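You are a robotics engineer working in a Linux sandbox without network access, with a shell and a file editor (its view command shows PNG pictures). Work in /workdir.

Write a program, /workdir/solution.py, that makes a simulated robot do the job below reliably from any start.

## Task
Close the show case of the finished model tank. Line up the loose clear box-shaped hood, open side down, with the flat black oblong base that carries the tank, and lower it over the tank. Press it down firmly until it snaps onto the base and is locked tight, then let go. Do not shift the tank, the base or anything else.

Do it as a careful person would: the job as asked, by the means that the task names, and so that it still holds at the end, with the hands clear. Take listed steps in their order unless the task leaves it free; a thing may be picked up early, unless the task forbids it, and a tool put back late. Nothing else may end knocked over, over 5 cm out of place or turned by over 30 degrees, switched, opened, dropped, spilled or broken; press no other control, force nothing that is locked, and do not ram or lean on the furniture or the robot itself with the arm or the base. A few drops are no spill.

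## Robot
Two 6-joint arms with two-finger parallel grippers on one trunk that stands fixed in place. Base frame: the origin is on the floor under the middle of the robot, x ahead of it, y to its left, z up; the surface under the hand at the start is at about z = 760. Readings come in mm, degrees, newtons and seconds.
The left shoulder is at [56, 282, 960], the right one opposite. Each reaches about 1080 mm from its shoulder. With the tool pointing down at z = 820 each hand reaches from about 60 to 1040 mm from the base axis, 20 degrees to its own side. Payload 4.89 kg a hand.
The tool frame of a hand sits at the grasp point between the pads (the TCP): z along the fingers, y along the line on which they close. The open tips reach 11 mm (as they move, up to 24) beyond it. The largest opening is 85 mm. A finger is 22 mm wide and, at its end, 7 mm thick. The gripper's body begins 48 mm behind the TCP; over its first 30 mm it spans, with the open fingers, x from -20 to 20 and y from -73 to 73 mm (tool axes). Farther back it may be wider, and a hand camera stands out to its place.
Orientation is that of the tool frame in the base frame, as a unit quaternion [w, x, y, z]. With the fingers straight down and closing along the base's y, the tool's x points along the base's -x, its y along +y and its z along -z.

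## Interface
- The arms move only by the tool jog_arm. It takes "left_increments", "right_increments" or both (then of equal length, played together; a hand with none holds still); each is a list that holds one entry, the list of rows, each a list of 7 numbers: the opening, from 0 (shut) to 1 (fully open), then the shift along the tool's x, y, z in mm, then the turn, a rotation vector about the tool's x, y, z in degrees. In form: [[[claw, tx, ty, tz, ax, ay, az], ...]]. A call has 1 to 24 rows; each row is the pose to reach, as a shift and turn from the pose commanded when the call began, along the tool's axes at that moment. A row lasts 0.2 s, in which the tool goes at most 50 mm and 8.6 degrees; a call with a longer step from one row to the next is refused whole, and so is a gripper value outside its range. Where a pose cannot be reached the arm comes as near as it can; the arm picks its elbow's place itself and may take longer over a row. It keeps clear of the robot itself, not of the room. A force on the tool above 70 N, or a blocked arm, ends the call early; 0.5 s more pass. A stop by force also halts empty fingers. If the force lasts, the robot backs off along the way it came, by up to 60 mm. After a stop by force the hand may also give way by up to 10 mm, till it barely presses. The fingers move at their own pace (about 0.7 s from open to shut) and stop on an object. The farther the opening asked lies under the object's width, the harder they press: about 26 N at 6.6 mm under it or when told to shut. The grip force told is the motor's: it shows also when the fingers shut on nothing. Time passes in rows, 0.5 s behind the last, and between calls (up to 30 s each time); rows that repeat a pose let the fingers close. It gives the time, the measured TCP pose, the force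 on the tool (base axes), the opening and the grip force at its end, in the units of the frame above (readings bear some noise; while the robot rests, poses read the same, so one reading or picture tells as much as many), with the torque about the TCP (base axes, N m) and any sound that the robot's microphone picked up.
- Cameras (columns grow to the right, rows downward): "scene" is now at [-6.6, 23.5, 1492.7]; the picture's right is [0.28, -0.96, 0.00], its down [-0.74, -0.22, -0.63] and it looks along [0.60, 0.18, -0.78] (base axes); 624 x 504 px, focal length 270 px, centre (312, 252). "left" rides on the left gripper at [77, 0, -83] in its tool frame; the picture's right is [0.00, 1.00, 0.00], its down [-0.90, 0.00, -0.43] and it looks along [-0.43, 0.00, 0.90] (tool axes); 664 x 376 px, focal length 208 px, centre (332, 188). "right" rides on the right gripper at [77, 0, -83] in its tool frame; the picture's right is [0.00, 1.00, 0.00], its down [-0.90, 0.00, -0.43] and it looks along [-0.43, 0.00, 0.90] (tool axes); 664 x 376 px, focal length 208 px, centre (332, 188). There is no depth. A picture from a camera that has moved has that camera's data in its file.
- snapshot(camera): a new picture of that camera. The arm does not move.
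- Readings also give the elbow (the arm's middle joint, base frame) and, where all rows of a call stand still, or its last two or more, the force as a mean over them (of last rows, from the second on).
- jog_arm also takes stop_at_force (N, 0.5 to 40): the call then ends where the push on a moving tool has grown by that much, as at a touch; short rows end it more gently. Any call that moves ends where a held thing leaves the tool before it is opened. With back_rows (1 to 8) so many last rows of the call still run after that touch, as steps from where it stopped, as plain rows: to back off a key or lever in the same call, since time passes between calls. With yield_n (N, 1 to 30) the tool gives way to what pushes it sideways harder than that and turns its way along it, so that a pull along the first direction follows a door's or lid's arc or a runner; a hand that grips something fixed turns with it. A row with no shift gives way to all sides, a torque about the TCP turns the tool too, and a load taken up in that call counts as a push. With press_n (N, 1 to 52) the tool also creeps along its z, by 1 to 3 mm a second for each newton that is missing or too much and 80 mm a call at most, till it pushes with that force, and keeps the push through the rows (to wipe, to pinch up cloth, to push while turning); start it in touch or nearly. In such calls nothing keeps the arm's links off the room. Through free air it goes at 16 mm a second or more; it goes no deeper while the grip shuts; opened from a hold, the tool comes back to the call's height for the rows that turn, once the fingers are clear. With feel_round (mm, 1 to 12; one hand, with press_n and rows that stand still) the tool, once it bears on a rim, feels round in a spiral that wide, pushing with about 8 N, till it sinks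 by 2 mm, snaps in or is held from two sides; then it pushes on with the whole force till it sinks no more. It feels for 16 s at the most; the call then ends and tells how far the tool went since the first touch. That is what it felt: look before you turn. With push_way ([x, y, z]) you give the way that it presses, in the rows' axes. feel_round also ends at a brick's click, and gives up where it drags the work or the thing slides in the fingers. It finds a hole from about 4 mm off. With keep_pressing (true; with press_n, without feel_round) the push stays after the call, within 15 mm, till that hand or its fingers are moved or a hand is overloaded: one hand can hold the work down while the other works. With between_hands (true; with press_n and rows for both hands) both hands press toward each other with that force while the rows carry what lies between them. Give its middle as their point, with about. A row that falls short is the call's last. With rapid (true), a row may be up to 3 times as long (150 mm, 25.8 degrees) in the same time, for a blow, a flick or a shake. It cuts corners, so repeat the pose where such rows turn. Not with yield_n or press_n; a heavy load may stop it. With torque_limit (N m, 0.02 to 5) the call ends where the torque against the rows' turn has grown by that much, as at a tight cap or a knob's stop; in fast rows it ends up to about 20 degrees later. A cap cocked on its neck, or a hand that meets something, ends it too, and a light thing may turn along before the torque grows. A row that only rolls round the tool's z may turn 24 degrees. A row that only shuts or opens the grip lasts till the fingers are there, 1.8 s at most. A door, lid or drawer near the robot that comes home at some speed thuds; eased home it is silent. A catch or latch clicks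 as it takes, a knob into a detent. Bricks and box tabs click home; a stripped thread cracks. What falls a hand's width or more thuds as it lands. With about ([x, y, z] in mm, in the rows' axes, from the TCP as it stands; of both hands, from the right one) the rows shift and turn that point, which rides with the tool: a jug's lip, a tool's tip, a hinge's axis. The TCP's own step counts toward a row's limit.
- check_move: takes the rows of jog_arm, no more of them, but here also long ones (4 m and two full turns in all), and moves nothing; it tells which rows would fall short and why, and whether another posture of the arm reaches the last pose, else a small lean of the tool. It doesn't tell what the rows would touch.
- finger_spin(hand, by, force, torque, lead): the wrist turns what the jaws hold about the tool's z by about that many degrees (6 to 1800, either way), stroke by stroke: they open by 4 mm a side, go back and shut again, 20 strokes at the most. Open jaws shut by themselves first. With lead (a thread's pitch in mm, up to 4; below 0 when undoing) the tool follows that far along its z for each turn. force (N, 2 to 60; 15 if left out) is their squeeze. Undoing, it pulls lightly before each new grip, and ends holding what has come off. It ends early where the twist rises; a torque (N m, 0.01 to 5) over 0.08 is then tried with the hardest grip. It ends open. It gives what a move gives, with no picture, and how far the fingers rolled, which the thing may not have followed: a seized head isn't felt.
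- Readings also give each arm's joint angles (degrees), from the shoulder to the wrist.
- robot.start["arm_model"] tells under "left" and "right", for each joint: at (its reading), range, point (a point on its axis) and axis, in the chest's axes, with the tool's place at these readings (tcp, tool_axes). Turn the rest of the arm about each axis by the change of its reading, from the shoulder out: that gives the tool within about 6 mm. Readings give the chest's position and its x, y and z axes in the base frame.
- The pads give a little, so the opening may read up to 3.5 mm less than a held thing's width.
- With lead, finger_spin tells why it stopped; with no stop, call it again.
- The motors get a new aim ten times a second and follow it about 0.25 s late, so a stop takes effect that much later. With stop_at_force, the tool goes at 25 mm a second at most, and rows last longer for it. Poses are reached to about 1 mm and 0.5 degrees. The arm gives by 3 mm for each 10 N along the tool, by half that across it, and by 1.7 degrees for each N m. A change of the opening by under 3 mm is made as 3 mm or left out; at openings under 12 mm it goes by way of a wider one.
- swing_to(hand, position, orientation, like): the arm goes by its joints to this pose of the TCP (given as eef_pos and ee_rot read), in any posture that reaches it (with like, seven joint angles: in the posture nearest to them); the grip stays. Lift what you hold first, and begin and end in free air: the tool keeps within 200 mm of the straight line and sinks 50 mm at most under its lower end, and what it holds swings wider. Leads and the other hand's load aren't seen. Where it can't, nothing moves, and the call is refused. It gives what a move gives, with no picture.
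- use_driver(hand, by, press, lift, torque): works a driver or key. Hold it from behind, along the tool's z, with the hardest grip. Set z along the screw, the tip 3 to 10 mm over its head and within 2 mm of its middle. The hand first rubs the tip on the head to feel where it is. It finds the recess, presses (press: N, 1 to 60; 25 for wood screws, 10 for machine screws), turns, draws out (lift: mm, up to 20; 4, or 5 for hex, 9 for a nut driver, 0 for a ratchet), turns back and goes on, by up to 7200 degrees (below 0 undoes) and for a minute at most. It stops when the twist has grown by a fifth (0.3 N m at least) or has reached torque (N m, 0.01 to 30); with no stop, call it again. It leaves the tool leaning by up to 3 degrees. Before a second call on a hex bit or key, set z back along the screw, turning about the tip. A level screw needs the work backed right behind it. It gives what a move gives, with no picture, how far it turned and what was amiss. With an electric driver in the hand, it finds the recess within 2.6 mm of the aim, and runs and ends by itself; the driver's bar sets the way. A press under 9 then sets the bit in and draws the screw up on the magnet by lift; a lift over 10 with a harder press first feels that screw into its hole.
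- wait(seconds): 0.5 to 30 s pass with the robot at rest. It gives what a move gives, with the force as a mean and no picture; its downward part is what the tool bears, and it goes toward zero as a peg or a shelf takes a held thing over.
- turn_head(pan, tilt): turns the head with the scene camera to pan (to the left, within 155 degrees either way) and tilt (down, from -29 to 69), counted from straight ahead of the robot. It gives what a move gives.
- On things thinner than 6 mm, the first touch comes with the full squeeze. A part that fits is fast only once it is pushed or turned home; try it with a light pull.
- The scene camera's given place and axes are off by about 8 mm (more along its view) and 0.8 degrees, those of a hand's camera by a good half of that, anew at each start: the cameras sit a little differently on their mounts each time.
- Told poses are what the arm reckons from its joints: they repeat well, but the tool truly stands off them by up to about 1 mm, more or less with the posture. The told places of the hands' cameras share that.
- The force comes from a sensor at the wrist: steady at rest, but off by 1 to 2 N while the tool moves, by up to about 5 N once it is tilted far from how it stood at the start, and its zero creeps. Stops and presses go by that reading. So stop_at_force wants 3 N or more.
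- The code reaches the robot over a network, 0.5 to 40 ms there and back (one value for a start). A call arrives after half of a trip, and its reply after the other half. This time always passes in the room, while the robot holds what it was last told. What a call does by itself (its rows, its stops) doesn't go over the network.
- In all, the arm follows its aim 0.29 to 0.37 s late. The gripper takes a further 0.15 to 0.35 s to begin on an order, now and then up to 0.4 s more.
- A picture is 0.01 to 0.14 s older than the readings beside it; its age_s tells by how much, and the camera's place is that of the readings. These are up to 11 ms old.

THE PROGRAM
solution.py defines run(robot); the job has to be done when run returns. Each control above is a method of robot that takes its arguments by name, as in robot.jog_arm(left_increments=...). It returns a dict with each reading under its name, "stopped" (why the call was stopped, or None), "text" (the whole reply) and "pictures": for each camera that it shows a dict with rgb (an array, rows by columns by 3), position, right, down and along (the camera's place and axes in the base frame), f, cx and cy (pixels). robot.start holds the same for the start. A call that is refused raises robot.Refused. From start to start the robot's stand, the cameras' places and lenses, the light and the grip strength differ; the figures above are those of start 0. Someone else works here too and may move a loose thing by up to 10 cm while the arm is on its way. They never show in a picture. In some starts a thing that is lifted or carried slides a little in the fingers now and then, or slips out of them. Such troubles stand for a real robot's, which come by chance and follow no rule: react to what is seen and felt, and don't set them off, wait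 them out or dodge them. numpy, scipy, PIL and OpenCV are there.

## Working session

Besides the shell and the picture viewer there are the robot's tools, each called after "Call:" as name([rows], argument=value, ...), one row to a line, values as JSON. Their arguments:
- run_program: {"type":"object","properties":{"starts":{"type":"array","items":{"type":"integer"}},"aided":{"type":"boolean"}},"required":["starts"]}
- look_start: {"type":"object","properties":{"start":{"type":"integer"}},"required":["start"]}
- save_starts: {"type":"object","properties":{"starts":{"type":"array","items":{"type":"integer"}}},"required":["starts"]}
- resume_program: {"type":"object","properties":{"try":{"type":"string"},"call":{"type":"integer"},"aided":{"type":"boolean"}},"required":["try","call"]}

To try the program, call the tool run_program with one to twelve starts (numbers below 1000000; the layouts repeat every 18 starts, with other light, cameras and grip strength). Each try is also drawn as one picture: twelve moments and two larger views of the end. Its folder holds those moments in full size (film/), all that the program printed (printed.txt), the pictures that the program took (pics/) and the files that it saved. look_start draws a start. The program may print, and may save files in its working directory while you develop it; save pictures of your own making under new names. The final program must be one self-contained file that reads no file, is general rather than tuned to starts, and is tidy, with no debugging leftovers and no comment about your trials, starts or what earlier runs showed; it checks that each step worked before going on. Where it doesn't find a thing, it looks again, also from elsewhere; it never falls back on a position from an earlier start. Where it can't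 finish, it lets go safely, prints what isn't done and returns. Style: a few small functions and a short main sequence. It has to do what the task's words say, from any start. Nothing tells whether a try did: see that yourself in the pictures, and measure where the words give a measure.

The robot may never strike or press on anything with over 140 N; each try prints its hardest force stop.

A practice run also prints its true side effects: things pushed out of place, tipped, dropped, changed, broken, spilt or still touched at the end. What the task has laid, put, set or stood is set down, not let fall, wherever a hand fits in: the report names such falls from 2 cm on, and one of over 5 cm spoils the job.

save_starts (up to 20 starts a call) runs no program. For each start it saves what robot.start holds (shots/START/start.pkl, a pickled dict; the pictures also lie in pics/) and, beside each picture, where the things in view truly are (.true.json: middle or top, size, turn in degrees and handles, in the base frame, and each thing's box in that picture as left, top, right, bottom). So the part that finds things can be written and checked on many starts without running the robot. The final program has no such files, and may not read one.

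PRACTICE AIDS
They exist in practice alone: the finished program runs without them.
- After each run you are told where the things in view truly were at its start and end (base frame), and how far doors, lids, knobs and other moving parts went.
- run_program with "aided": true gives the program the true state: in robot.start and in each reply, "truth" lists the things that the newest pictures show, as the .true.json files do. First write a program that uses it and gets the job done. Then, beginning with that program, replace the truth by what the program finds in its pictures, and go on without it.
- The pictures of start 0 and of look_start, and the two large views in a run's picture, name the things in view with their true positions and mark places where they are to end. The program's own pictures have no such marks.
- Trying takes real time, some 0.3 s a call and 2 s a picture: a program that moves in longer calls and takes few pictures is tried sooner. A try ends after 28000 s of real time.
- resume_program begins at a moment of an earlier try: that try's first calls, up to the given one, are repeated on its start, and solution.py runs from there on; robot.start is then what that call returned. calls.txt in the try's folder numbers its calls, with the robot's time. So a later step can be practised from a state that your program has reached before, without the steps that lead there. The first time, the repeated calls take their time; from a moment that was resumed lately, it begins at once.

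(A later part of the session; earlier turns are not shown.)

Call:
run_program(starts=[27,28,29,30,31,32,33,34,35,36,37,38])

```text
start 27: the program ran to its end; ended at 61 s after 46 calls; force stops 0; side effects: none; picture: runs/018_start27/film.png
truly, at the start (base frame, mm): show case middle [780.0, 80.0, 766.0], turned 90.0 degrees; ink pad middle [525.0, -250.0, 768.0], turned 90.0 degrees; model turret middle [515.0, 283.0, 773.0], turned 91.0 degrees; model turret middle [515.0, 336.0, 773.0], turned 92.0 degrees; dusting brush middle [638.0, 205.0, 765.0], turned 94.0 degrees; grey turret tray middle [515.0, 335.0, 768.0], turned 90.0 degrees; masking tape middle [505.0, 165.0, 772.0], turned 110.0 degrees; inspection stamp middle [490.0, -150.0, 794.0], turned 98.0 degrees; model turret middle [515.0, 388.0, 773.0], turned 92.0 degrees; zero button middle [468.0, 60.0, 807.0], slid to -0.0 (shut 0.0, open 4.0); bench scale middle [765.0, -225.0, 769.0], turned 93.0 degrees; show case hood middle [620.0, -50.0, 786.0], turned 90.0 degrees; model tank hull middle [759.0, 310.0, 771.0], turned 88.0 degrees; count button middle [468.0, 25.0, 807.0], slid to -0.0 (shut 0.0, open 5.0); model tank hull middle [764.0, 364.0, 771.0], turned 87.0 degrees; tally counter middle [473.0, 40.0, 782.0], turned 90.0 degrees
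truly, at the end (base frame, mm): show case middle [781.0, 78.0, 766.0], turned 90.0 degrees; show case hood middle [781.0, 78.0, 794.0], turned 90.0 degrees; model turret middle [797.0, 78.0, 796.0], turned 90.0 degrees; finished model tank middle [766.0, 78.0, 783.0], turned 90.0 degrees; nearly empty bag of model parts middle [775.0, 196.0, 765.0]; dusting brush middle [638.0, 205.0, 765.0], turned 94.0 degrees; model tank hull middle [759.0, 310.0, 771.0], turned 88.0 degrees; bench scale tare button middle [848.0, -166.0, 779.0], slid to -0.0 (shut 0.0, open 2.0); model tank hull middle [764.0, 364.0, 771.0], turned 87.0 degrees; masking tape middle [505.0, 165.0, 772.0], turned 110.0 degrees; bench scale middle [765.0, -225.0, 769.0], turned 93.0 degrees; zero button middle [468.0, 60.0, 807.0], slid to -0.0 (shut 0.0, open 4.0); tally counter middle [473.0, 40.0, 782.0], turned 90.0 degrees; count button middle [468.0, 25.0, 807.0], slid to -0.0 (shut 0.0, open 5.0); model turret middle [515.0, 283.0, 773.0], turned 91.0 degrees; ink pad middle [525.0, -250.0, 768.0], turned 90.0 degrees
truly, parts that move: zero button slides from 0 (shut) to 4 (open) mm: -0 at the start, -0 to -0 on the way, -0 at the end; count button slides from 0 (shut) to 5 (open) mm: -0 at the start, -0 to -0 on the way, -0 at the end; bench scale tare button slides from 0 (shut) to 2 (open) mm: -0 at the start, -0 to -0 on the way, -0 at the end

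start 28: the program ran to its end; ended at 63 s after 46 calls; force stops 0; side effects: none; picture: runs/018_start28/film.png
truly, at the start (base frame, mm): show case middle [780.0, 130.0, 766.0], turned 90.0 degrees; inspection stamp middle [490.0, -100.0, 794.0], turned 98.0 degrees; ink pad middle [525.0, -200.0, 768.0], turned 90.0 degrees; show case hood middle [620.0, 0.0, 786.0], turned 90.0 degrees; count button middle [468.0, 75.0, 807.0], slid to -0.0 (shut 0.0, open 5.0); model tank hull middle [759.0, 360.0, 771.0], turned 88.0 degrees; model tank hull middle [764.0, 414.0, 771.0], turned 87.0 degrees; dusting brush middle [638.0, 255.0, 765.0], turned 94.0 degrees; grey turret tray middle [515.0, 385.0, 768.0], turned 90.0 degrees; model turret middle [515.0, 386.0, 773.0], turned 92.0 degrees; model turret middle [515.0, 333.0, 773.0], turned 91.0 degrees; model turret middle [515.0, 438.0, 773.0], turned 92.0 degrees; bench scale middle [765.0, -175.0, 769.0], turned 93.0 degrees; zero button middle [468.0, 110.0, 807.0], slid to -0.0 (shut 0.0, open 4.0); tally counter middle [473.0, 90.0, 782.0], turned 90.0 degrees; nearly empty bag of model parts middle [775.0, 246.0, 765.0]
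truly, at the end (base frame, mm): show case middle [781.0, 128.0, 766.0], turned 90.0 degrees; show case hood middle [781.0, 128.0, 794.0], turned 90.0 degrees; model turret middle [796.0, 128.0, 796.0], turned 90.0 degrees; finished model tank middle [766.0, 128.0, 783.0], turned 90.0 degrees; nearly empty bag of model parts middle [775.0, 246.0, 765.0]; dusting brush middle [638.0, 255.0, 765.0], turned 94.0 degrees; model tank hull middle [759.0, 360.0, 771.0], turned 88.0 degrees; bench scale tare button middle [848.0, -116.0, 779.0], slid to -0.0 (shut 0.0, open 2.0); model tank hull middle [764.0, 414.0, 771.0], turned 87.0 degrees; masking tape middle [505.0, 215.0, 772.0], turned 110.0 degrees; bench scale middle [765.0, -175.0, 769.0], turned 93.0 degrees; tally counter middle [473.0, 90.0, 782.0], turned 90.0 degrees; count button middle [468.0, 75.0, 807.0], slid to -0.0 (shut 0.0, open 5.0); model turret middle [515.0, 333.0, 773.0], turned 91.0 degrees; inspection stamp middle [490.0, -100.0, 794.0], turned 98.0 degrees; grey turret tray middle [515.0, 385.0, 768.0], turned 90.0 degrees
truly, parts that move: count button slides from 0 (shut) to 5 (open) mm: -0 at the start, -0 to -0 on the way, -0 at the end; zero button slides from 0 (shut) to 4 (open) mm: -0 at the start, -0 to -0 on the way, -0 at the end; bench scale tare button slides from 0 (shut) to 2 (open) mm: -0 at the start, -0 to -0 on the way, -0 at the end

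start 29: the program ran to its end; ended at 64 s after 46 calls; force stops 0; side effects: none; picture: runs/018_start29/film.png
truly, at the start (base frame, mm): show case middle [830.0, 80.0, 766.0], turned 90.0 degrees; model turret middle [565.0, 284.0, 773.0], turned 91.0 degrees; masking tape middle [555.0, 165.0, 772.0], turned 110.0 degrees; ink pad middle [575.0, -250.0, 768.0], turned 90.0 degrees; model turret middle [565.0, 336.0, 773.0], turned 92.0 degrees; zero button middle [518.0, 60.0, 807.0], slid to -0.0 (shut 0.0, open 4.0); grey turret tray middle [565.0, 335.0, 768.0], turned 90.0 degrees; inspection stamp middle [540.0, -150.0, 794.0], turned 98.0 degrees; model turret middle [565.0, 388.0, 773.0], turned 92.0 degrees; count button middle [518.0, 25.0, 807.0], slid to -0.0 (shut 0.0, open 5.0); tally counter middle [522.0, 40.0, 782.0], turned 90.0 degrees; dusting brush middle [688.0, 205.0, 765.0], turned 94.0 degrees; bench scale middle [815.0, -225.0, 769.0], turned 93.0 degrees; show case hood middle [670.0, -50.0, 786.0], turned 90.0 degrees; model tank hull middle [809.0, 310.0, 771.0], turned 88.0 degrees; bench scale tare button middle [898.0, -165.0, 779.0], slid to -0.0 (shut 0.0, open 2.0)
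truly, at the end (base frame, mm): show case middle [831.0, 79.0, 766.0], turned 90.0 degrees; show case hood middle [831.0, 79.0, 794.0], turned 90.0 degrees; model turret middle [846.0, 79.0, 796.0], turned 90.0 degrees; finished model tank middle [816.0, 79.0, 783.0], turned 90.0 degrees; nearly empty bag of model parts middle [825.0, 196.0, 765.0]; dusting brush middle [688.0, 205.0, 765.0], turned 94.0 degrees; model tank hull middle [809.0, 310.0, 771.0], turned 88.0 degrees; bench scale tare button middle [898.0, -165.0, 779.0], slid to -0.0 (shut 0.0, open 2.0); model tank hull middle [814.0, 364.0, 771.0], turned 87.0 degrees; masking tape middle [555.0, 165.0, 772.0], turned 110.0 degrees; zero button middle [518.0, 60.0, 807.0], slid to -0.0 (shut 0.0, open 4.0); bench scale middle [815.0, -225.0, 769.0], turned 93.0 degrees; count button middle [518.0, 25.0, 807.0], slid to -0.0 (shut 0.0, open 5.0); tally counter middle [522.0, 40.0, 782.0], turned 90.0 degrees; model turret middle [565.0, 284.0, 773.0], turned 91.0 degrees; inspection stamp middle [540.0, -150.0, 794.0], turned 98.0 degrees
truly, parts that move: zero button slides from 0 (shut) to 4 (open) mm: -0 at the start, -0 to -0 on the way, -0 at the end; count button slides from 0 (shut) to 5 (open) mm: -0 at the start, -0 to -0 on the way, -0 at the end; bench scale tare button slides from 0 (shut) to 2 (open) mm: -0 at the start, -0 to -0 on the way, -0 at the end

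start 30: the program ran to its end; ended at 65 s after 46 calls; force stops 0; side effects: none; picture: runs/018_start30/film.png
truly, at the start (base frame, mm): show case middle [780.0, 80.0, 766.0], turned 90.0 degrees; bench scale middle [765.0, -225.0, 769.0], turned 93.0 degrees; ink pad middle [525.0, -250.0, 768.0], turned 90.0 degrees; show case hood middle [620.0, -50.0, 786.0], turned 90.0 degrees; bench scale tare button middle [848.0, -166.0, 779.0], slid to -0.0 (shut 0.0, open 2.0); inspection stamp middle [490.0, -150.0, 794.0], turned 98.0 degrees; model tank hull middle [759.0, 310.0, 771.0], turned 88.0 degrees; dusting brush middle [638.0, 205.0, 765.0], turned 94.0 degrees; model tank hull middle [764.0, 364.0, 771.0], turned 87.0 degrees; nearly empty bag of model parts middle [775.0, 196.0, 765.0]; model turret middle [795.0, 80.0, 796.0], turned 90.0 degrees; finished model tank middle [765.0, 80.0, 783.0], turned 90.0 degrees; model turret middle [515.0, 283.0, 773.0], turned 91.0 degrees; grey turret tray middle [515.0, 335.0, 768.0], turned 90.0 degrees; model turret middle [515.0, 336.0, 773.0], turned 92.0 degrees; masking tape middle [505.0, 165.0, 772.0], turned 110.0 degrees
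truly, at the end (base frame, mm): show case middle [781.0, 79.0, 766.0], turned 90.0 degrees; show case hood middle [781.0, 79.0, 794.0], turned 90.0 degrees; model turret middle [797.0, 79.0, 796.0], turned 90.0 degrees; finished model tank middle [766.0, 79.0, 783.0], turned 90.0 degrees; nearly empty bag of model parts middle [775.0, 196.0, 765.0]; dusting brush middle [638.0, 205.0, 765.0], turned 94.0 degrees; model tank hull middle [759.0, 310.0, 771.0], turned 88.0 degrees; bench scale tare button middle [848.0, -166.0, 779.0], slid to -0.0 (shut 0.0, open 2.0); model tank hull middle [764.0, 364.0, 771.0], turned 87.0 degrees; masking tape middle [505.0, 165.0, 772.0], turned 110.0 degrees; bench scale middle [765.0, -225.0, 769.0], turned 93.0 degrees; zero button middle [468.0, 60.0, 807.0], slid to -0.0 (shut 0.0, open 4.0); tally counter middle [473.0, 40.0, 782.0], turned 90.0 degrees; count button middle [468.0, 25.0, 807.0], slid to -0.0 (shut 0.0, open 5.0); model turret middle [515.0, 283.0, 773.0], turned 91.0 degrees; ink pad middle [525.0, -250.0, 768.0], turned 90.0 degrees
truly, parts that move: bench scale tare button slides from 0 (shut) to 2 (open) mm: -0 at the start, -0 to -0 on the way, -0 at the end; count button slides from 0 (shut) to 5 (open) mm: -0 at the start, -0 to -0 on the way, -0 at the end; zero button slides from 0 (shut) to 4 (open) mm: -0 at the start, -0 to -0 on the way, -0 at the end

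start 31: the program ran to its end; ended at 62 s after 46 calls; force stops 0; side effects: none; picture: runs/018_start31/film.png
truly, at the start (base frame, mm): show case middle [780.0, 130.0, 766.0], turned 90.0 degrees; ink pad middle [525.0, -200.0, 768.0], turned 90.0 degrees; inspection stamp middle [490.0, -100.0, 794.0], turned 98.0 degrees; show case hood middle [620.0, 0.0, 786.0], turned 90.0 degrees; bench scale middle [765.0, -175.0, 769.0], turned 93.0 degrees; model tank hull middle [764.0, 414.0, 771.0], turned 87.0 degrees; model tank hull middle [759.0, 360.0, 771.0], turned 88.0 degrees; model tank hull middle [754.0, 549.0, 771.0], turned 85.0 degrees; dusting brush middle [638.0, 255.0, 765.0], turned 94.0 degrees; grey turret tray middle [515.0, 385.0, 768.0], turned 90.0 degrees; foil snippet middle [684.0, 592.0, 760.0], its own corners [[692.0, 583.0, 760.0], [694.0, 599.0, 760.0], [676.0, 601.0, 760.0], [674.0, 585.0, 760.0]], 100% lying open; model turret middle [515.0, 438.0, 773.0], turned 92.0 degrees; bench scale tare button middle [848.0, -116.0, 779.0], slid to -0.0 (shut 0.0, open 2.0); foil offcut middle [642.0, 598.0, 760.0], its own corners [[670.0, 559.0, 760.0], [661.0, 643.0, 760.0], [617.0, 639.0, 760.0], [615.0, 553.0, 760.0]], 100% lying open; nearly empty bag of model parts middle [775.0, 246.0, 765.0]; model turret middle [515.0, 386.0, 773.0], turned 92.0 degrees
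truly, at the end (base frame, mm): show case middle [781.0, 129.0, 766.0], turned 90.0 degrees; show case hood middle [781.0, 129.0, 794.0], turned 90.0 degrees; model turret middle [797.0, 129.0, 796.0], turned 90.0 degrees; finished model tank middle [766.0, 129.0, 783.0], turned 90.0 degrees; nearly empty bag of model parts middle [775.0, 246.0, 765.0]; dusting brush middle [638.0, 255.0, 765.0], turned 94.0 degrees; model tank hull middle [759.0, 360.0, 771.0], turned 88.0 degrees; bench scale tare button middle [848.0, -116.0, 779.0], slid to -0.0 (shut 0.0, open 2.0); model tank hull middle [764.0, 414.0, 771.0], turned 87.0 degrees; masking tape middle [505.0, 215.0, 772.0], turned 110.0 degrees; bench scale middle [765.0, -175.0, 769.0], turned 93.0 degrees; tally counter middle [473.0, 90.0, 782.0], turned 90.0 degrees; count button middle [468.0, 75.0, 807.0], slid to -0.0 (shut 0.0, open 5.0); model turret middle [515.0, 333.0, 773.0], turned 91.0 degrees; inspection stamp middle [490.0, -100.0, 794.0], turned 98.0 degrees; grey turret tray middle [515.0, 385.0, 768.0], turned 90.0 degrees
truly, parts that move: bench scale tare button slides from 0 (shut) to 2 (open) mm: -0 at the start, -0 to -0 on the way, -0 at the end; count button slides from 0 (shut) to 5 (open) mm: -0 at the start, -0 to -0 on the way, -0 at the end; zero button slides from 0 (shut) to 4 (open) mm: -0 at the start, -0 to -0 on the way, -0 at the end

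start 32: the program ran to its end; ended at 90 s after 62 calls; force stops 0; side effects: none; picture: runs/018_start32/film.png
truly, at the start (base frame, mm): show case middle [830.0, 80.0, 766.0], turned 90.0 degrees; model tank hull middle [814.0, 364.0, 771.0], turned 87.0 degrees; model tank hull middle [809.0, 310.0, 771.0], turned 88.0 degrees; inspection stamp middle [540.0, -150.0, 794.0], turned 98.0 degrees; grey turret tray middle [565.0, 335.0, 768.0], turned 90.0 degrees; model turret middle [565.0, 336.0, 773.0], turned 92.0 degrees; model turret middle [565.0, 388.0, 773.0], turned 92.0 degrees; dusting brush middle [688.0, 205.0, 765.0], turned 94.0 degrees; model turret middle [565.0, 283.0, 773.0], turned 91.0 degrees; model tank hull middle [804.0, 499.0, 771.0], turned 85.0 degrees; count button middle [518.0, 25.0, 807.0], slid to -0.0 (shut 0.0, open 5.0); show case hood middle [670.0, -50.0, 786.0], turned 90.0 degrees; ink pad middle [575.0, -250.0, 768.0], turned 90.0 degrees; foil offcut middle [692.0, 548.0, 760.0], its own corners [[720.0, 509.0, 760.0], [711.0, 593.0, 760.0], [667.0, 589.0, 760.0], [665.0, 503.0, 760.0]], 100% lying open; foil snippet middle [734.0, 542.0, 760.0], its own corners [[742.0, 533.0, 760.0], [744.0, 549.0, 760.0], [726.0, 551.0, 760.0], [724.0, 535.0, 760.0]], 100% lying open; nearly empty bag of model parts middle [825.0, 196.0, 765.0]
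truly, at the end (base frame, mm): show case middle [830.0, 79.0, 766.0], turned 90.0 degrees; show case hood middle [830.0, 79.0, 794.0], turned 90.0 degrees; model turret middle [846.0, 79.0, 796.0], turned 90.0 degrees; finished model tank middle [815.0, 79.0, 783.0], turned 90.0 degrees; nearly empty bag of model parts middle [825.0, 196.0, 765.0]; dusting brush middle [688.0, 205.0, 765.0], turned 94.0 degrees; model tank hull middle [809.0, 310.0, 771.0], turned 88.0 degrees; bench scale tare button middle [898.0, -166.0, 779.0], slid to -0.0 (shut 0.0, open 2.0); model tank hull middle [814.0, 364.0, 771.0], turned 87.0 degrees; masking tape middle [555.0, 165.0, 772.0], turned 110.0 degrees; zero button middle [518.0, 60.0, 807.0], slid to -0.0 (shut 0.0, open 4.0); bench scale middle [815.0, -225.0, 769.0], turned 93.0 degrees; tally counter middle [523.0, 40.0, 782.0], turned 90.0 degrees; count button middle [518.0, 25.0, 807.0], slid to -0.0 (shut 0.0, open 5.0); model turret middle [565.0, 283.0, 773.0], turned 91.0 degrees; inspection stamp middle [540.0, -150.0, 794.0], turned 98.0 degrees
truly, parts that move: count button slides from 0 (shut) to 5 (open) mm: -0 at the start, -0 to -0 on the way, -0 at the end; zero button slides from 0 (shut) to 4 (open) mm: -0 at the start, -0 to -0 on the way, -0 at the end; bench scale tare button slides from 0 (shut) to 2 (open) mm: -0 at the start, -0 to -0 on the way, -0 at the end

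start 33: the program ran to its end; ended at 62 s after 46 calls; force stops 0; side effects: none; picture: runs/018_start33/film.png
truly, at the start (base frame, mm): show case middle [830.0, 80.0, 766.0], turned 90.0 degrees; inspection stamp middle [540.0, -150.0, 794.0], turned 98.0 degrees; ink pad middle [575.0, -250.0, 768.0], turned 90.0 degrees; show case hood middle [670.0, -50.0, 786.0], turned 90.0 degrees; count button middle [518.0, 25.0, 807.0], slid to -0.0 (shut 0.0, open 5.0); model turret middle [565.0, 283.0, 773.0], turned 91.0 degrees; model turret middle [565.0, 336.0, 773.0], turned 92.0 degrees; bench scale middle [815.0, -225.0, 769.0], turned 93.0 degrees; grey turret tray middle [565.0, 335.0, 768.0], turned 90.0 degrees; model turret middle [565.0, 388.0, 773.0], turned 92.0 degrees; masking tape middle [555.0, 165.0, 772.0], turned 110.0 degrees; dusting brush middle [688.0, 205.0, 765.0], turned 94.0 degrees; tally counter middle [523.0, 40.0, 782.0], turned 90.0 degrees; zero button middle [518.0, 60.0, 807.0], slid to -0.0 (shut 0.0, open 4.0); model tank hull middle [809.0, 310.0, 771.0], turned 88.0 degrees; model tank hull middle [814.0, 364.0, 771.0], turned 87.0 degrees
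truly, at the end (base frame, mm): show case middle [831.0, 78.0, 766.0], turned 90.0 degrees; show case hood middle [831.0, 78.0, 794.0], turned 90.0 degrees; model turret middle [846.0, 78.0, 796.0], turned 90.0 degrees; finished model tank middle [816.0, 78.0, 783.0], turned 90.0 degrees; nearly empty bag of model parts middle [825.0, 196.0, 765.0]; dusting brush middle [688.0, 205.0, 765.0], turned 94.0 degrees; model tank hull middle [809.0, 310.0, 771.0], turned 88.0 degrees; bench scale tare button middle [898.0, -166.0, 779.0], slid to -0.0 (shut 0.0, open 2.0); model tank hull middle [814.0, 364.0, 771.0], turned 87.0 degrees; masking tape middle [555.0, 165.0, 772.0], turned 110.0 degrees; zero button middle [518.0, 60.0, 807.0], slid to -0.0 (shut 0.0, open 4.0); bench scale middle [815.0, -225.0, 769.0], turned 93.0 degrees; tally counter middle [523.0, 40.0, 782.0], turned 90.0 degrees; count button middle [518.0, 25.0, 807.0], slid to -0.0 (shut 0.0, open 5.0); model turret middle [565.0, 283.0, 773.0], turned 91.0 degrees; inspection stamp middle [540.0, -150.0, 794.0], turned 98.0 degrees
truly, parts that move: count button slides from 0 (shut) to 5 (open) mm: -0 at the start, -0 to -0 on the way, -0 at the end; zero button slides from 0 (shut) to 4 (open) mm: -0 at the start, -0 to -0 on the way, -0 at the end; bench scale tare button slides from 0 (shut) to 2 (open) mm: -0 at the start, -0 to -0 on the way, -0 at the end

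start 34: the program ran to its end; ended at 61 s after 46 calls; force stops 0; side effects: none; picture: runs/018_start34/film.png
truly, at the start (base frame, mm): show case middle [830.0, 80.0, 766.0], turned 90.0 degrees; ink pad middle [575.0, -250.0, 768.0], turned 90.0 degrees; inspection stamp middle [540.0, -150.0, 794.0], turned 98.0 degrees; show case hood middle [670.0, -50.0, 786.0], turned 90.0 degrees; bench scale middle [815.0, -225.0, 769.0], turned 93.0 degrees; masking tape middle [555.0, 165.0, 772.0], turned 110.0 degrees; model turret middle [565.0, 283.0, 773.0], turned 91.0 degrees; dusting brush middle [688.0, 205.0, 765.0], turned 94.0 degrees; zero button middle [518.0, 60.0, 807.0], slid to -0.0 (shut 0.0, open 4.0); model turret middle [565.0, 336.0, 773.0], turned 92.0 degrees; grey turret tray middle [565.0, 335.0, 768.0], turned 90.0 degrees; count button middle [518.0, 25.0, 807.0], slid to -0.0 (shut 0.0, open 5.0); model turret middle [565.0, 388.0, 773.0], turned 92.0 degrees; tally counter middle [523.0, 40.0, 782.0], turned 90.0 degrees; model tank hull middle [809.0, 310.0, 771.0], turned 88.0 degrees; model turret middle [845.0, 80.0, 796.0], turned 90.0 degrees
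truly, at the end (base frame, mm): show case middle [830.0, 79.0, 766.0], turned 90.0 degrees; show case hood middle [830.0, 79.0, 794.0], turned 90.0 degrees; model turret middle [845.0, 79.0, 796.0], turned 90.0 degrees; finished model tank middle [815.0, 79.0, 783.0], turned 90.0 degrees; nearly empty bag of model parts middle [825.0, 196.0, 765.0]; dusting brush middle [688.0, 205.0, 765.0], turned 94.0 degrees; model tank hull middle [809.0, 310.0, 771.0], turned 88.0 degrees; bench scale tare button middle [898.0, -166.0, 779.0], slid to -0.0 (shut 0.0, open 2.0); model tank hull middle [814.0, 364.0, 771.0], turned 87.0 degrees; masking tape middle [555.0, 165.0, 772.0], turned 110.0 degrees; zero button middle [518.0, 60.0, 807.0], slid to -0.0 (shut 0.0, open 4.0); bench scale middle [815.0, -225.0, 769.0], turned 93.0 degrees; tally counter middle [523.0, 40.0, 782.0], turned 90.0 degrees; count button middle [518.0, 25.0, 807.0], slid to -0.0 (shut 0.0, open 5.0); model turret middle [565.0, 283.0, 773.0], turned 91.0 degrees; inspection stamp middle [540.0, -150.0, 794.0], turned 98.0 degrees
truly, parts that move: zero button slides from 0 (shut) to 4 (open) mm: -0 at the start, -0 to -0 on the way, -0 at the end; count button slides from 0 (shut) to 5 (open) mm: -0 at the start, -0 to -0 on the way, -0 at the end; bench scale tare button slides from 0 (shut) to 2 (open) mm: -0 at the start, -0 to -0 on the way, -0 at the end

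start 35: the program ran to its end; ended at 62 s after 46 calls; force stops 0; side effects: none; picture: runs/018_start35/film.png
truly, at the start (base frame, mm): show case middle [830.0, 80.0, 766.0], turned 90.0 degrees; model turret middle [565.0, 336.0, 773.0], turned 92.0 degrees; model turret middle [565.0, 283.0, 773.0], turned 91.0 degrees; model turret middle [565.0, 388.0, 773.0], turned 92.0 degrees; grey turret tray middle [565.0, 335.0, 768.0], turned 90.0 degrees; ink pad middle [575.0, -250.0, 768.0], turned 90.0 degrees; inspection stamp middle [540.0, -150.0, 794.0], turned 98.0 degrees; dusting brush middle [688.0, 205.0, 765.0], turned 94.0 degrees; masking tape middle [555.0, 165.0, 772.0], turned 110.0 degrees; show case hood middle [670.0, -50.0, 786.0], turned 90.0 degrees; bench scale middle [815.0, -225.0, 769.0], turned 93.0 degrees; model tank hull middle [809.0, 310.0, 771.0], turned 88.0 degrees; model tank hull middle [814.0, 364.0, 771.0], turned 87.0 degrees; zero button middle [518.0, 60.0, 807.0], slid to -0.0 (shut 0.0, open 4.0); foil offcut middle [692.0, 548.0, 760.0], its own corners [[720.0, 509.0, 760.0], [711.0, 593.0, 760.0], [667.0, 589.0, 760.0], [665.0, 503.0, 760.0]], 100% lying open; bench scale tare button middle [898.0, -166.0, 779.0], slid to -0.0 (shut 0.0, open 2.0)
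truly, at the end (base frame, mm): show case middle [830.0, 79.0, 766.0], turned 90.0 degrees; show case hood middle [830.0, 79.0, 794.0], turned 90.0 degrees; model turret middle [845.0, 79.0, 796.0], turned 90.0 degrees; finished model tank middle [815.0, 79.0, 783.0], turned 90.0 degrees; nearly empty bag of model parts middle [825.0, 196.0, 765.0]; dusting brush middle [688.0, 205.0, 765.0], turned 94.0 degrees; model tank hull middle [809.0, 310.0, 771.0], turned 88.0 degrees; bench scale tare button middle [898.0, -166.0, 779.0], slid to -0.0 (shut 0.0, open 2.0); model tank hull middle [814.0, 364.0, 771.0], turned 87.0 degrees; masking tape middle [555.0, 165.0, 772.0], turned 110.0 degrees; zero button middle [518.0, 60.0, 807.0], slid to -0.0 (shut 0.0, open 4.0); bench scale middle [815.0, -225.0, 769.0], turned 93.0 degrees; tally counter middle [523.0, 40.0, 782.0], turned 90.0 degrees; count button middle [518.0, 25.0, 807.0], slid to -0.0 (shut 0.0, open 5.0); model turret middle [565.0, 283.0, 773.0], turned 91.0 degrees; inspection stamp middle [540.0, -150.0, 794.0], turned 98.0 degrees
truly, parts that move: zero button slides from 0 (shut) to 4 (open) mm: -0 at the start, -0 to -0 on the way, -0 at the end; bench scale tare button slides from 0 (shut) to 2 (open) mm: -0 at the start, -0 to -0 on the way, -0 at the end; count button slides from 0 (shut) to 5 (open) mm: -0 at the start, -0 to -0 on the way, -0 at the end

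start 36: the program ran to its end; ended at 64 s after 46 calls; force stops 0; side effects: none; picture: runs/018_start36/film.png
truly, at the start (base frame, mm): show case middle [880.0, 80.0, 766.0], turned 90.0 degrees; inspection stamp middle [590.0, -150.0, 794.0], turned 98.0 degrees; model turret middle [615.0, 336.0, 773.0], turned 92.0 degrees; model turret middle [615.0, 388.0, 773.0], turned 92.0 degrees; grey turret tray middle [615.0, 335.0, 768.0], turned 90.0 degrees; model turret middle [615.0, 283.0, 773.0], turned 91.0 degrees; ink pad middle [625.0, -250.0, 768.0], turned 90.0 degrees; count button middle [568.0, 25.0, 807.0], slid to -0.0 (shut 0.0, open 5.0); dusting brush middle [738.0, 205.0, 765.0], turned 94.0 degrees; model tank hull middle [864.0, 364.0, 771.0], turned 87.0 degrees; model tank hull middle [859.0, 310.0, 771.0], turned 88.0 degrees; show case hood middle [720.0, -50.0, 786.0], turned 90.0 degrees; zero button middle [568.0, 60.0, 807.0], slid to -0.0 (shut 0.0, open 4.0); tally counter middle [573.0, 40.0, 782.0], turned 90.0 degrees; foil offcut middle [742.0, 548.0, 760.0], its own corners [[770.0, 509.0, 760.0], [761.0, 593.0, 760.0], [717.0, 589.0, 760.0], [715.0, 503.0, 760.0]], 100% lying open; model tank hull middle [854.0, 499.0, 771.0], turned 85.0 degrees
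truly, at the end (base frame, mm): show case middle [881.0, 78.0, 766.0], turned 90.0 degrees; show case hood middle [881.0, 78.0, 794.0], turned 90.0 degrees; model turret middle [896.0, 78.0, 796.0], turned 90.0 degrees; finished model tank middle [866.0, 78.0, 783.0], turned 90.0 degrees; nearly empty bag of model parts middle [875.0, 196.0, 765.0]; dusting brush middle [738.0, 205.0, 765.0], turned 94.0 degrees; model tank hull middle [859.0, 310.0, 771.0], turned 88.0 degrees; bench scale tare button middle [948.0, -166.0, 779.0], slid to -0.0 (shut 0.0, open 2.0); model tank hull middle [864.0, 364.0, 771.0], turned 87.0 degrees; masking tape middle [605.0, 165.0, 772.0], turned 110.0 degrees; zero button middle [568.0, 60.0, 807.0], slid to -0.0 (shut 0.0, open 4.0); bench scale middle [865.0, -225.0, 769.0], turned 93.0 degrees; tally counter middle [573.0, 40.0, 782.0], turned 90.0 degrees; count button middle [568.0, 25.0, 807.0], slid to -0.0 (shut 0.0, open 5.0); model turret middle [615.0, 283.0, 773.0], turned 91.0 degrees; inspection stamp middle [590.0, -150.0, 794.0], turned 98.0 degrees
truly, parts that move: count button slides from 0 (shut) to 5 (open) mm: -0 at the start, -0 to -0 on the way, -0 at the end; zero button slides from 0 (shut) to 4 (open) mm: -0 at the start, -0 to -0 on the way, -0 at the end; bench scale tare button slides from 0 (shut) to 2 (open) mm: -0 at the start, -0 to -0 on the way, -0 at the end

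start 37: the program ran to its end; ended at 62 s after 46 calls; force stops 0; side effects: none; picture: runs/018_start37/film.png
truly, at the start (base frame, mm): show case middle [780.0, 80.0, 766.0], turned 90.0 degrees; inspection stamp middle [490.0, -150.0, 794.0], turned 98.0 degrees; ink pad middle [525.0, -250.0, 768.0], turned 90.0 degrees; model turret middle [515.0, 283.0, 773.0], turned 91.0 degrees; show case hood middle [620.0, -50.0, 786.0], turned 90.0 degrees; model turret middle [515.0, 336.0, 773.0], turned 92.0 degrees; grey turret tray middle [515.0, 335.0, 768.0], turned 90.0 degrees; masking tape middle [505.0, 165.0, 772.0], turned 110.0 degrees; model turret middle [515.0, 388.0, 773.0], turned 92.0 degrees; count button middle [468.0, 25.0, 807.0], slid to -0.0 (shut 0.0, open 5.0); zero button middle [468.0, 60.0, 807.0], slid to -0.0 (shut 0.0, open 4.0); dusting brush middle [638.0, 205.0, 765.0], turned 94.0 degrees; tally counter middle [473.0, 40.0, 782.0], turned 90.0 degrees; bench scale middle [765.0, -225.0, 769.0], turned 93.0 degrees; model tank hull middle [759.0, 310.0, 771.0], turned 88.0 degrees; model tank hull middle [764.0, 364.0, 771.0], turned 87.0 degrees
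truly, at the end (base frame, mm): show case middle [780.0, 78.0, 766.0], turned 90.0 degrees; show case hood middle [780.0, 78.0, 794.0], turned 90.0 degrees; model turret middle [796.0, 78.0, 796.0], turned 90.0 degrees; finished model tank middle [766.0, 78.0, 783.0], turned 90.0 degrees; nearly empty bag of model parts middle [775.0, 196.0, 765.0]; dusting brush middle [638.0, 205.0, 765.0], turned 94.0 degrees; model tank hull middle [759.0, 310.0, 771.0], turned 88.0 degrees; bench scale tare button middle [848.0, -166.0, 779.0], slid to -0.0 (shut 0.0, open 2.0); model tank hull middle [764.0, 364.0, 771.0], turned 87.0 degrees; masking tape middle [505.0, 165.0, 772.0], turned 110.0 degrees; zero button middle [468.0, 60.0, 807.0], slid to -0.0 (shut 0.0, open 4.0); bench scale middle [765.0, -225.0, 769.0], turned 93.0 degrees; tally counter middle [473.0, 40.0, 782.0], turned 90.0 degrees; count button middle [468.0, 25.0, 807.0], slid to -0.0 (shut 0.0, open 5.0); model turret middle [515.0, 283.0, 773.0], turned 91.0 degrees; ink pad middle [525.0, -250.0, 768.0], turned 90.0 degrees
truly, parts that move: count button slides from 0 (shut) to 5 (open) mm: -0 at the start, -0 to -0 on the way, -0 at the end; zero button slides from 0 (shut) to 4 (open) mm: -0 at the start, -0 to -0 on the way, -0 at the end; bench scale tare button slides from 0 (shut) to 2 (open) mm: -0 at the start, -0 to -0 on the way, -0 at the end

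start 38: the program ran to its end; ended at 63 s after 46 calls; force stops 0; side effects: none; picture: runs/018_start38/film.png
truly, at the start (base frame, mm): show case middle [780.0, 130.0, 766.0], turned 90.0 degrees; inspection stamp middle [490.0, -100.0, 794.0], turned 98.0 degrees; ink pad middle [525.0, -200.0, 768.0], turned 90.0 degrees; show case hood middle [620.0, 0.0, 786.0], turned 90.0 degrees; model turret middle [515.0, 333.0, 773.0], turned 91.0 degrees; masking tape middle [505.0, 215.0, 772.0], turned 110.0 degrees; model turret middle [515.0, 386.0, 773.0], turned 92.0 degrees; dusting brush middle [638.0, 255.0, 765.0], turned 94.0 degrees; grey turret tray middle [515.0, 385.0, 768.0], turned 90.0 degrees; count button middle [468.0, 75.0, 807.0], slid to -0.0 (shut 0.0, open 5.0); model turret middle [515.0, 438.0, 773.0], turned 92.0 degrees; zero button middle [468.0, 110.0, 807.0], slid to -0.0 (shut 0.0, open 4.0); bench scale middle [765.0, -175.0, 769.0], turned 93.0 degrees; tally counter middle [473.0, 90.0, 782.0], turned 90.0 degrees; model tank hull middle [759.0, 360.0, 771.0], turned 88.0 degrees; nearly empty bag of model parts middle [775.0, 246.0, 765.0]
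truly, at the end (base frame, mm): show case middle [781.0, 129.0, 766.0], turned 90.0 degrees; show case hood middle [781.0, 129.0, 794.0], turned 90.0 degrees; model turret middle [796.0, 129.0, 796.0], turned 90.0 degrees; finished model tank middle [766.0, 129.0, 783.0], turned 90.0 degrees; nearly empty bag of model parts middle [775.0, 246.0, 765.0]; dusting brush middle [638.0, 255.0, 765.0], turned 94.0 degrees; model tank hull middle [759.0, 360.0, 771.0], turned 88.0 degrees; bench scale tare button middle [848.0, -116.0, 779.0], slid to -0.0 (shut 0.0, open 2.0); model tank hull middle [764.0, 414.0, 771.0], turned 87.0 degrees; masking tape middle [505.0, 215.0, 772.0], turned 110.0 degrees; bench scale middle [765.0, -175.0, 769.0], turned 93.0 degrees; count button middle [468.0, 75.0, 807.0], slid to -0.0 (shut 0.0, open 5.0); tally counter middle [473.0, 90.0, 782.0], turned 90.0 degrees; model turret middle [515.0, 333.0, 773.0], turned 91.0 degrees; inspection stamp middle [490.0, -100.0, 794.0], turned 98.0 degrees; grey turret tray middle [515.0, 385.0, 768.0], turned 90.0 degrees
truly, parts that move: count button slides from 0 (shut) to 5 (open) mm: -0 at the start, -0 to -0 on the way, -0 at the end; zero button slides from 0 (shut) to 4 (open) mm: -0 at the start, -0 to -0 on the way, -0 at the end; bench scale tare button slides from 0 (shut) to 2 (open) mm: -0 at the start, -0 to -0 on the way, -0 at the end
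```

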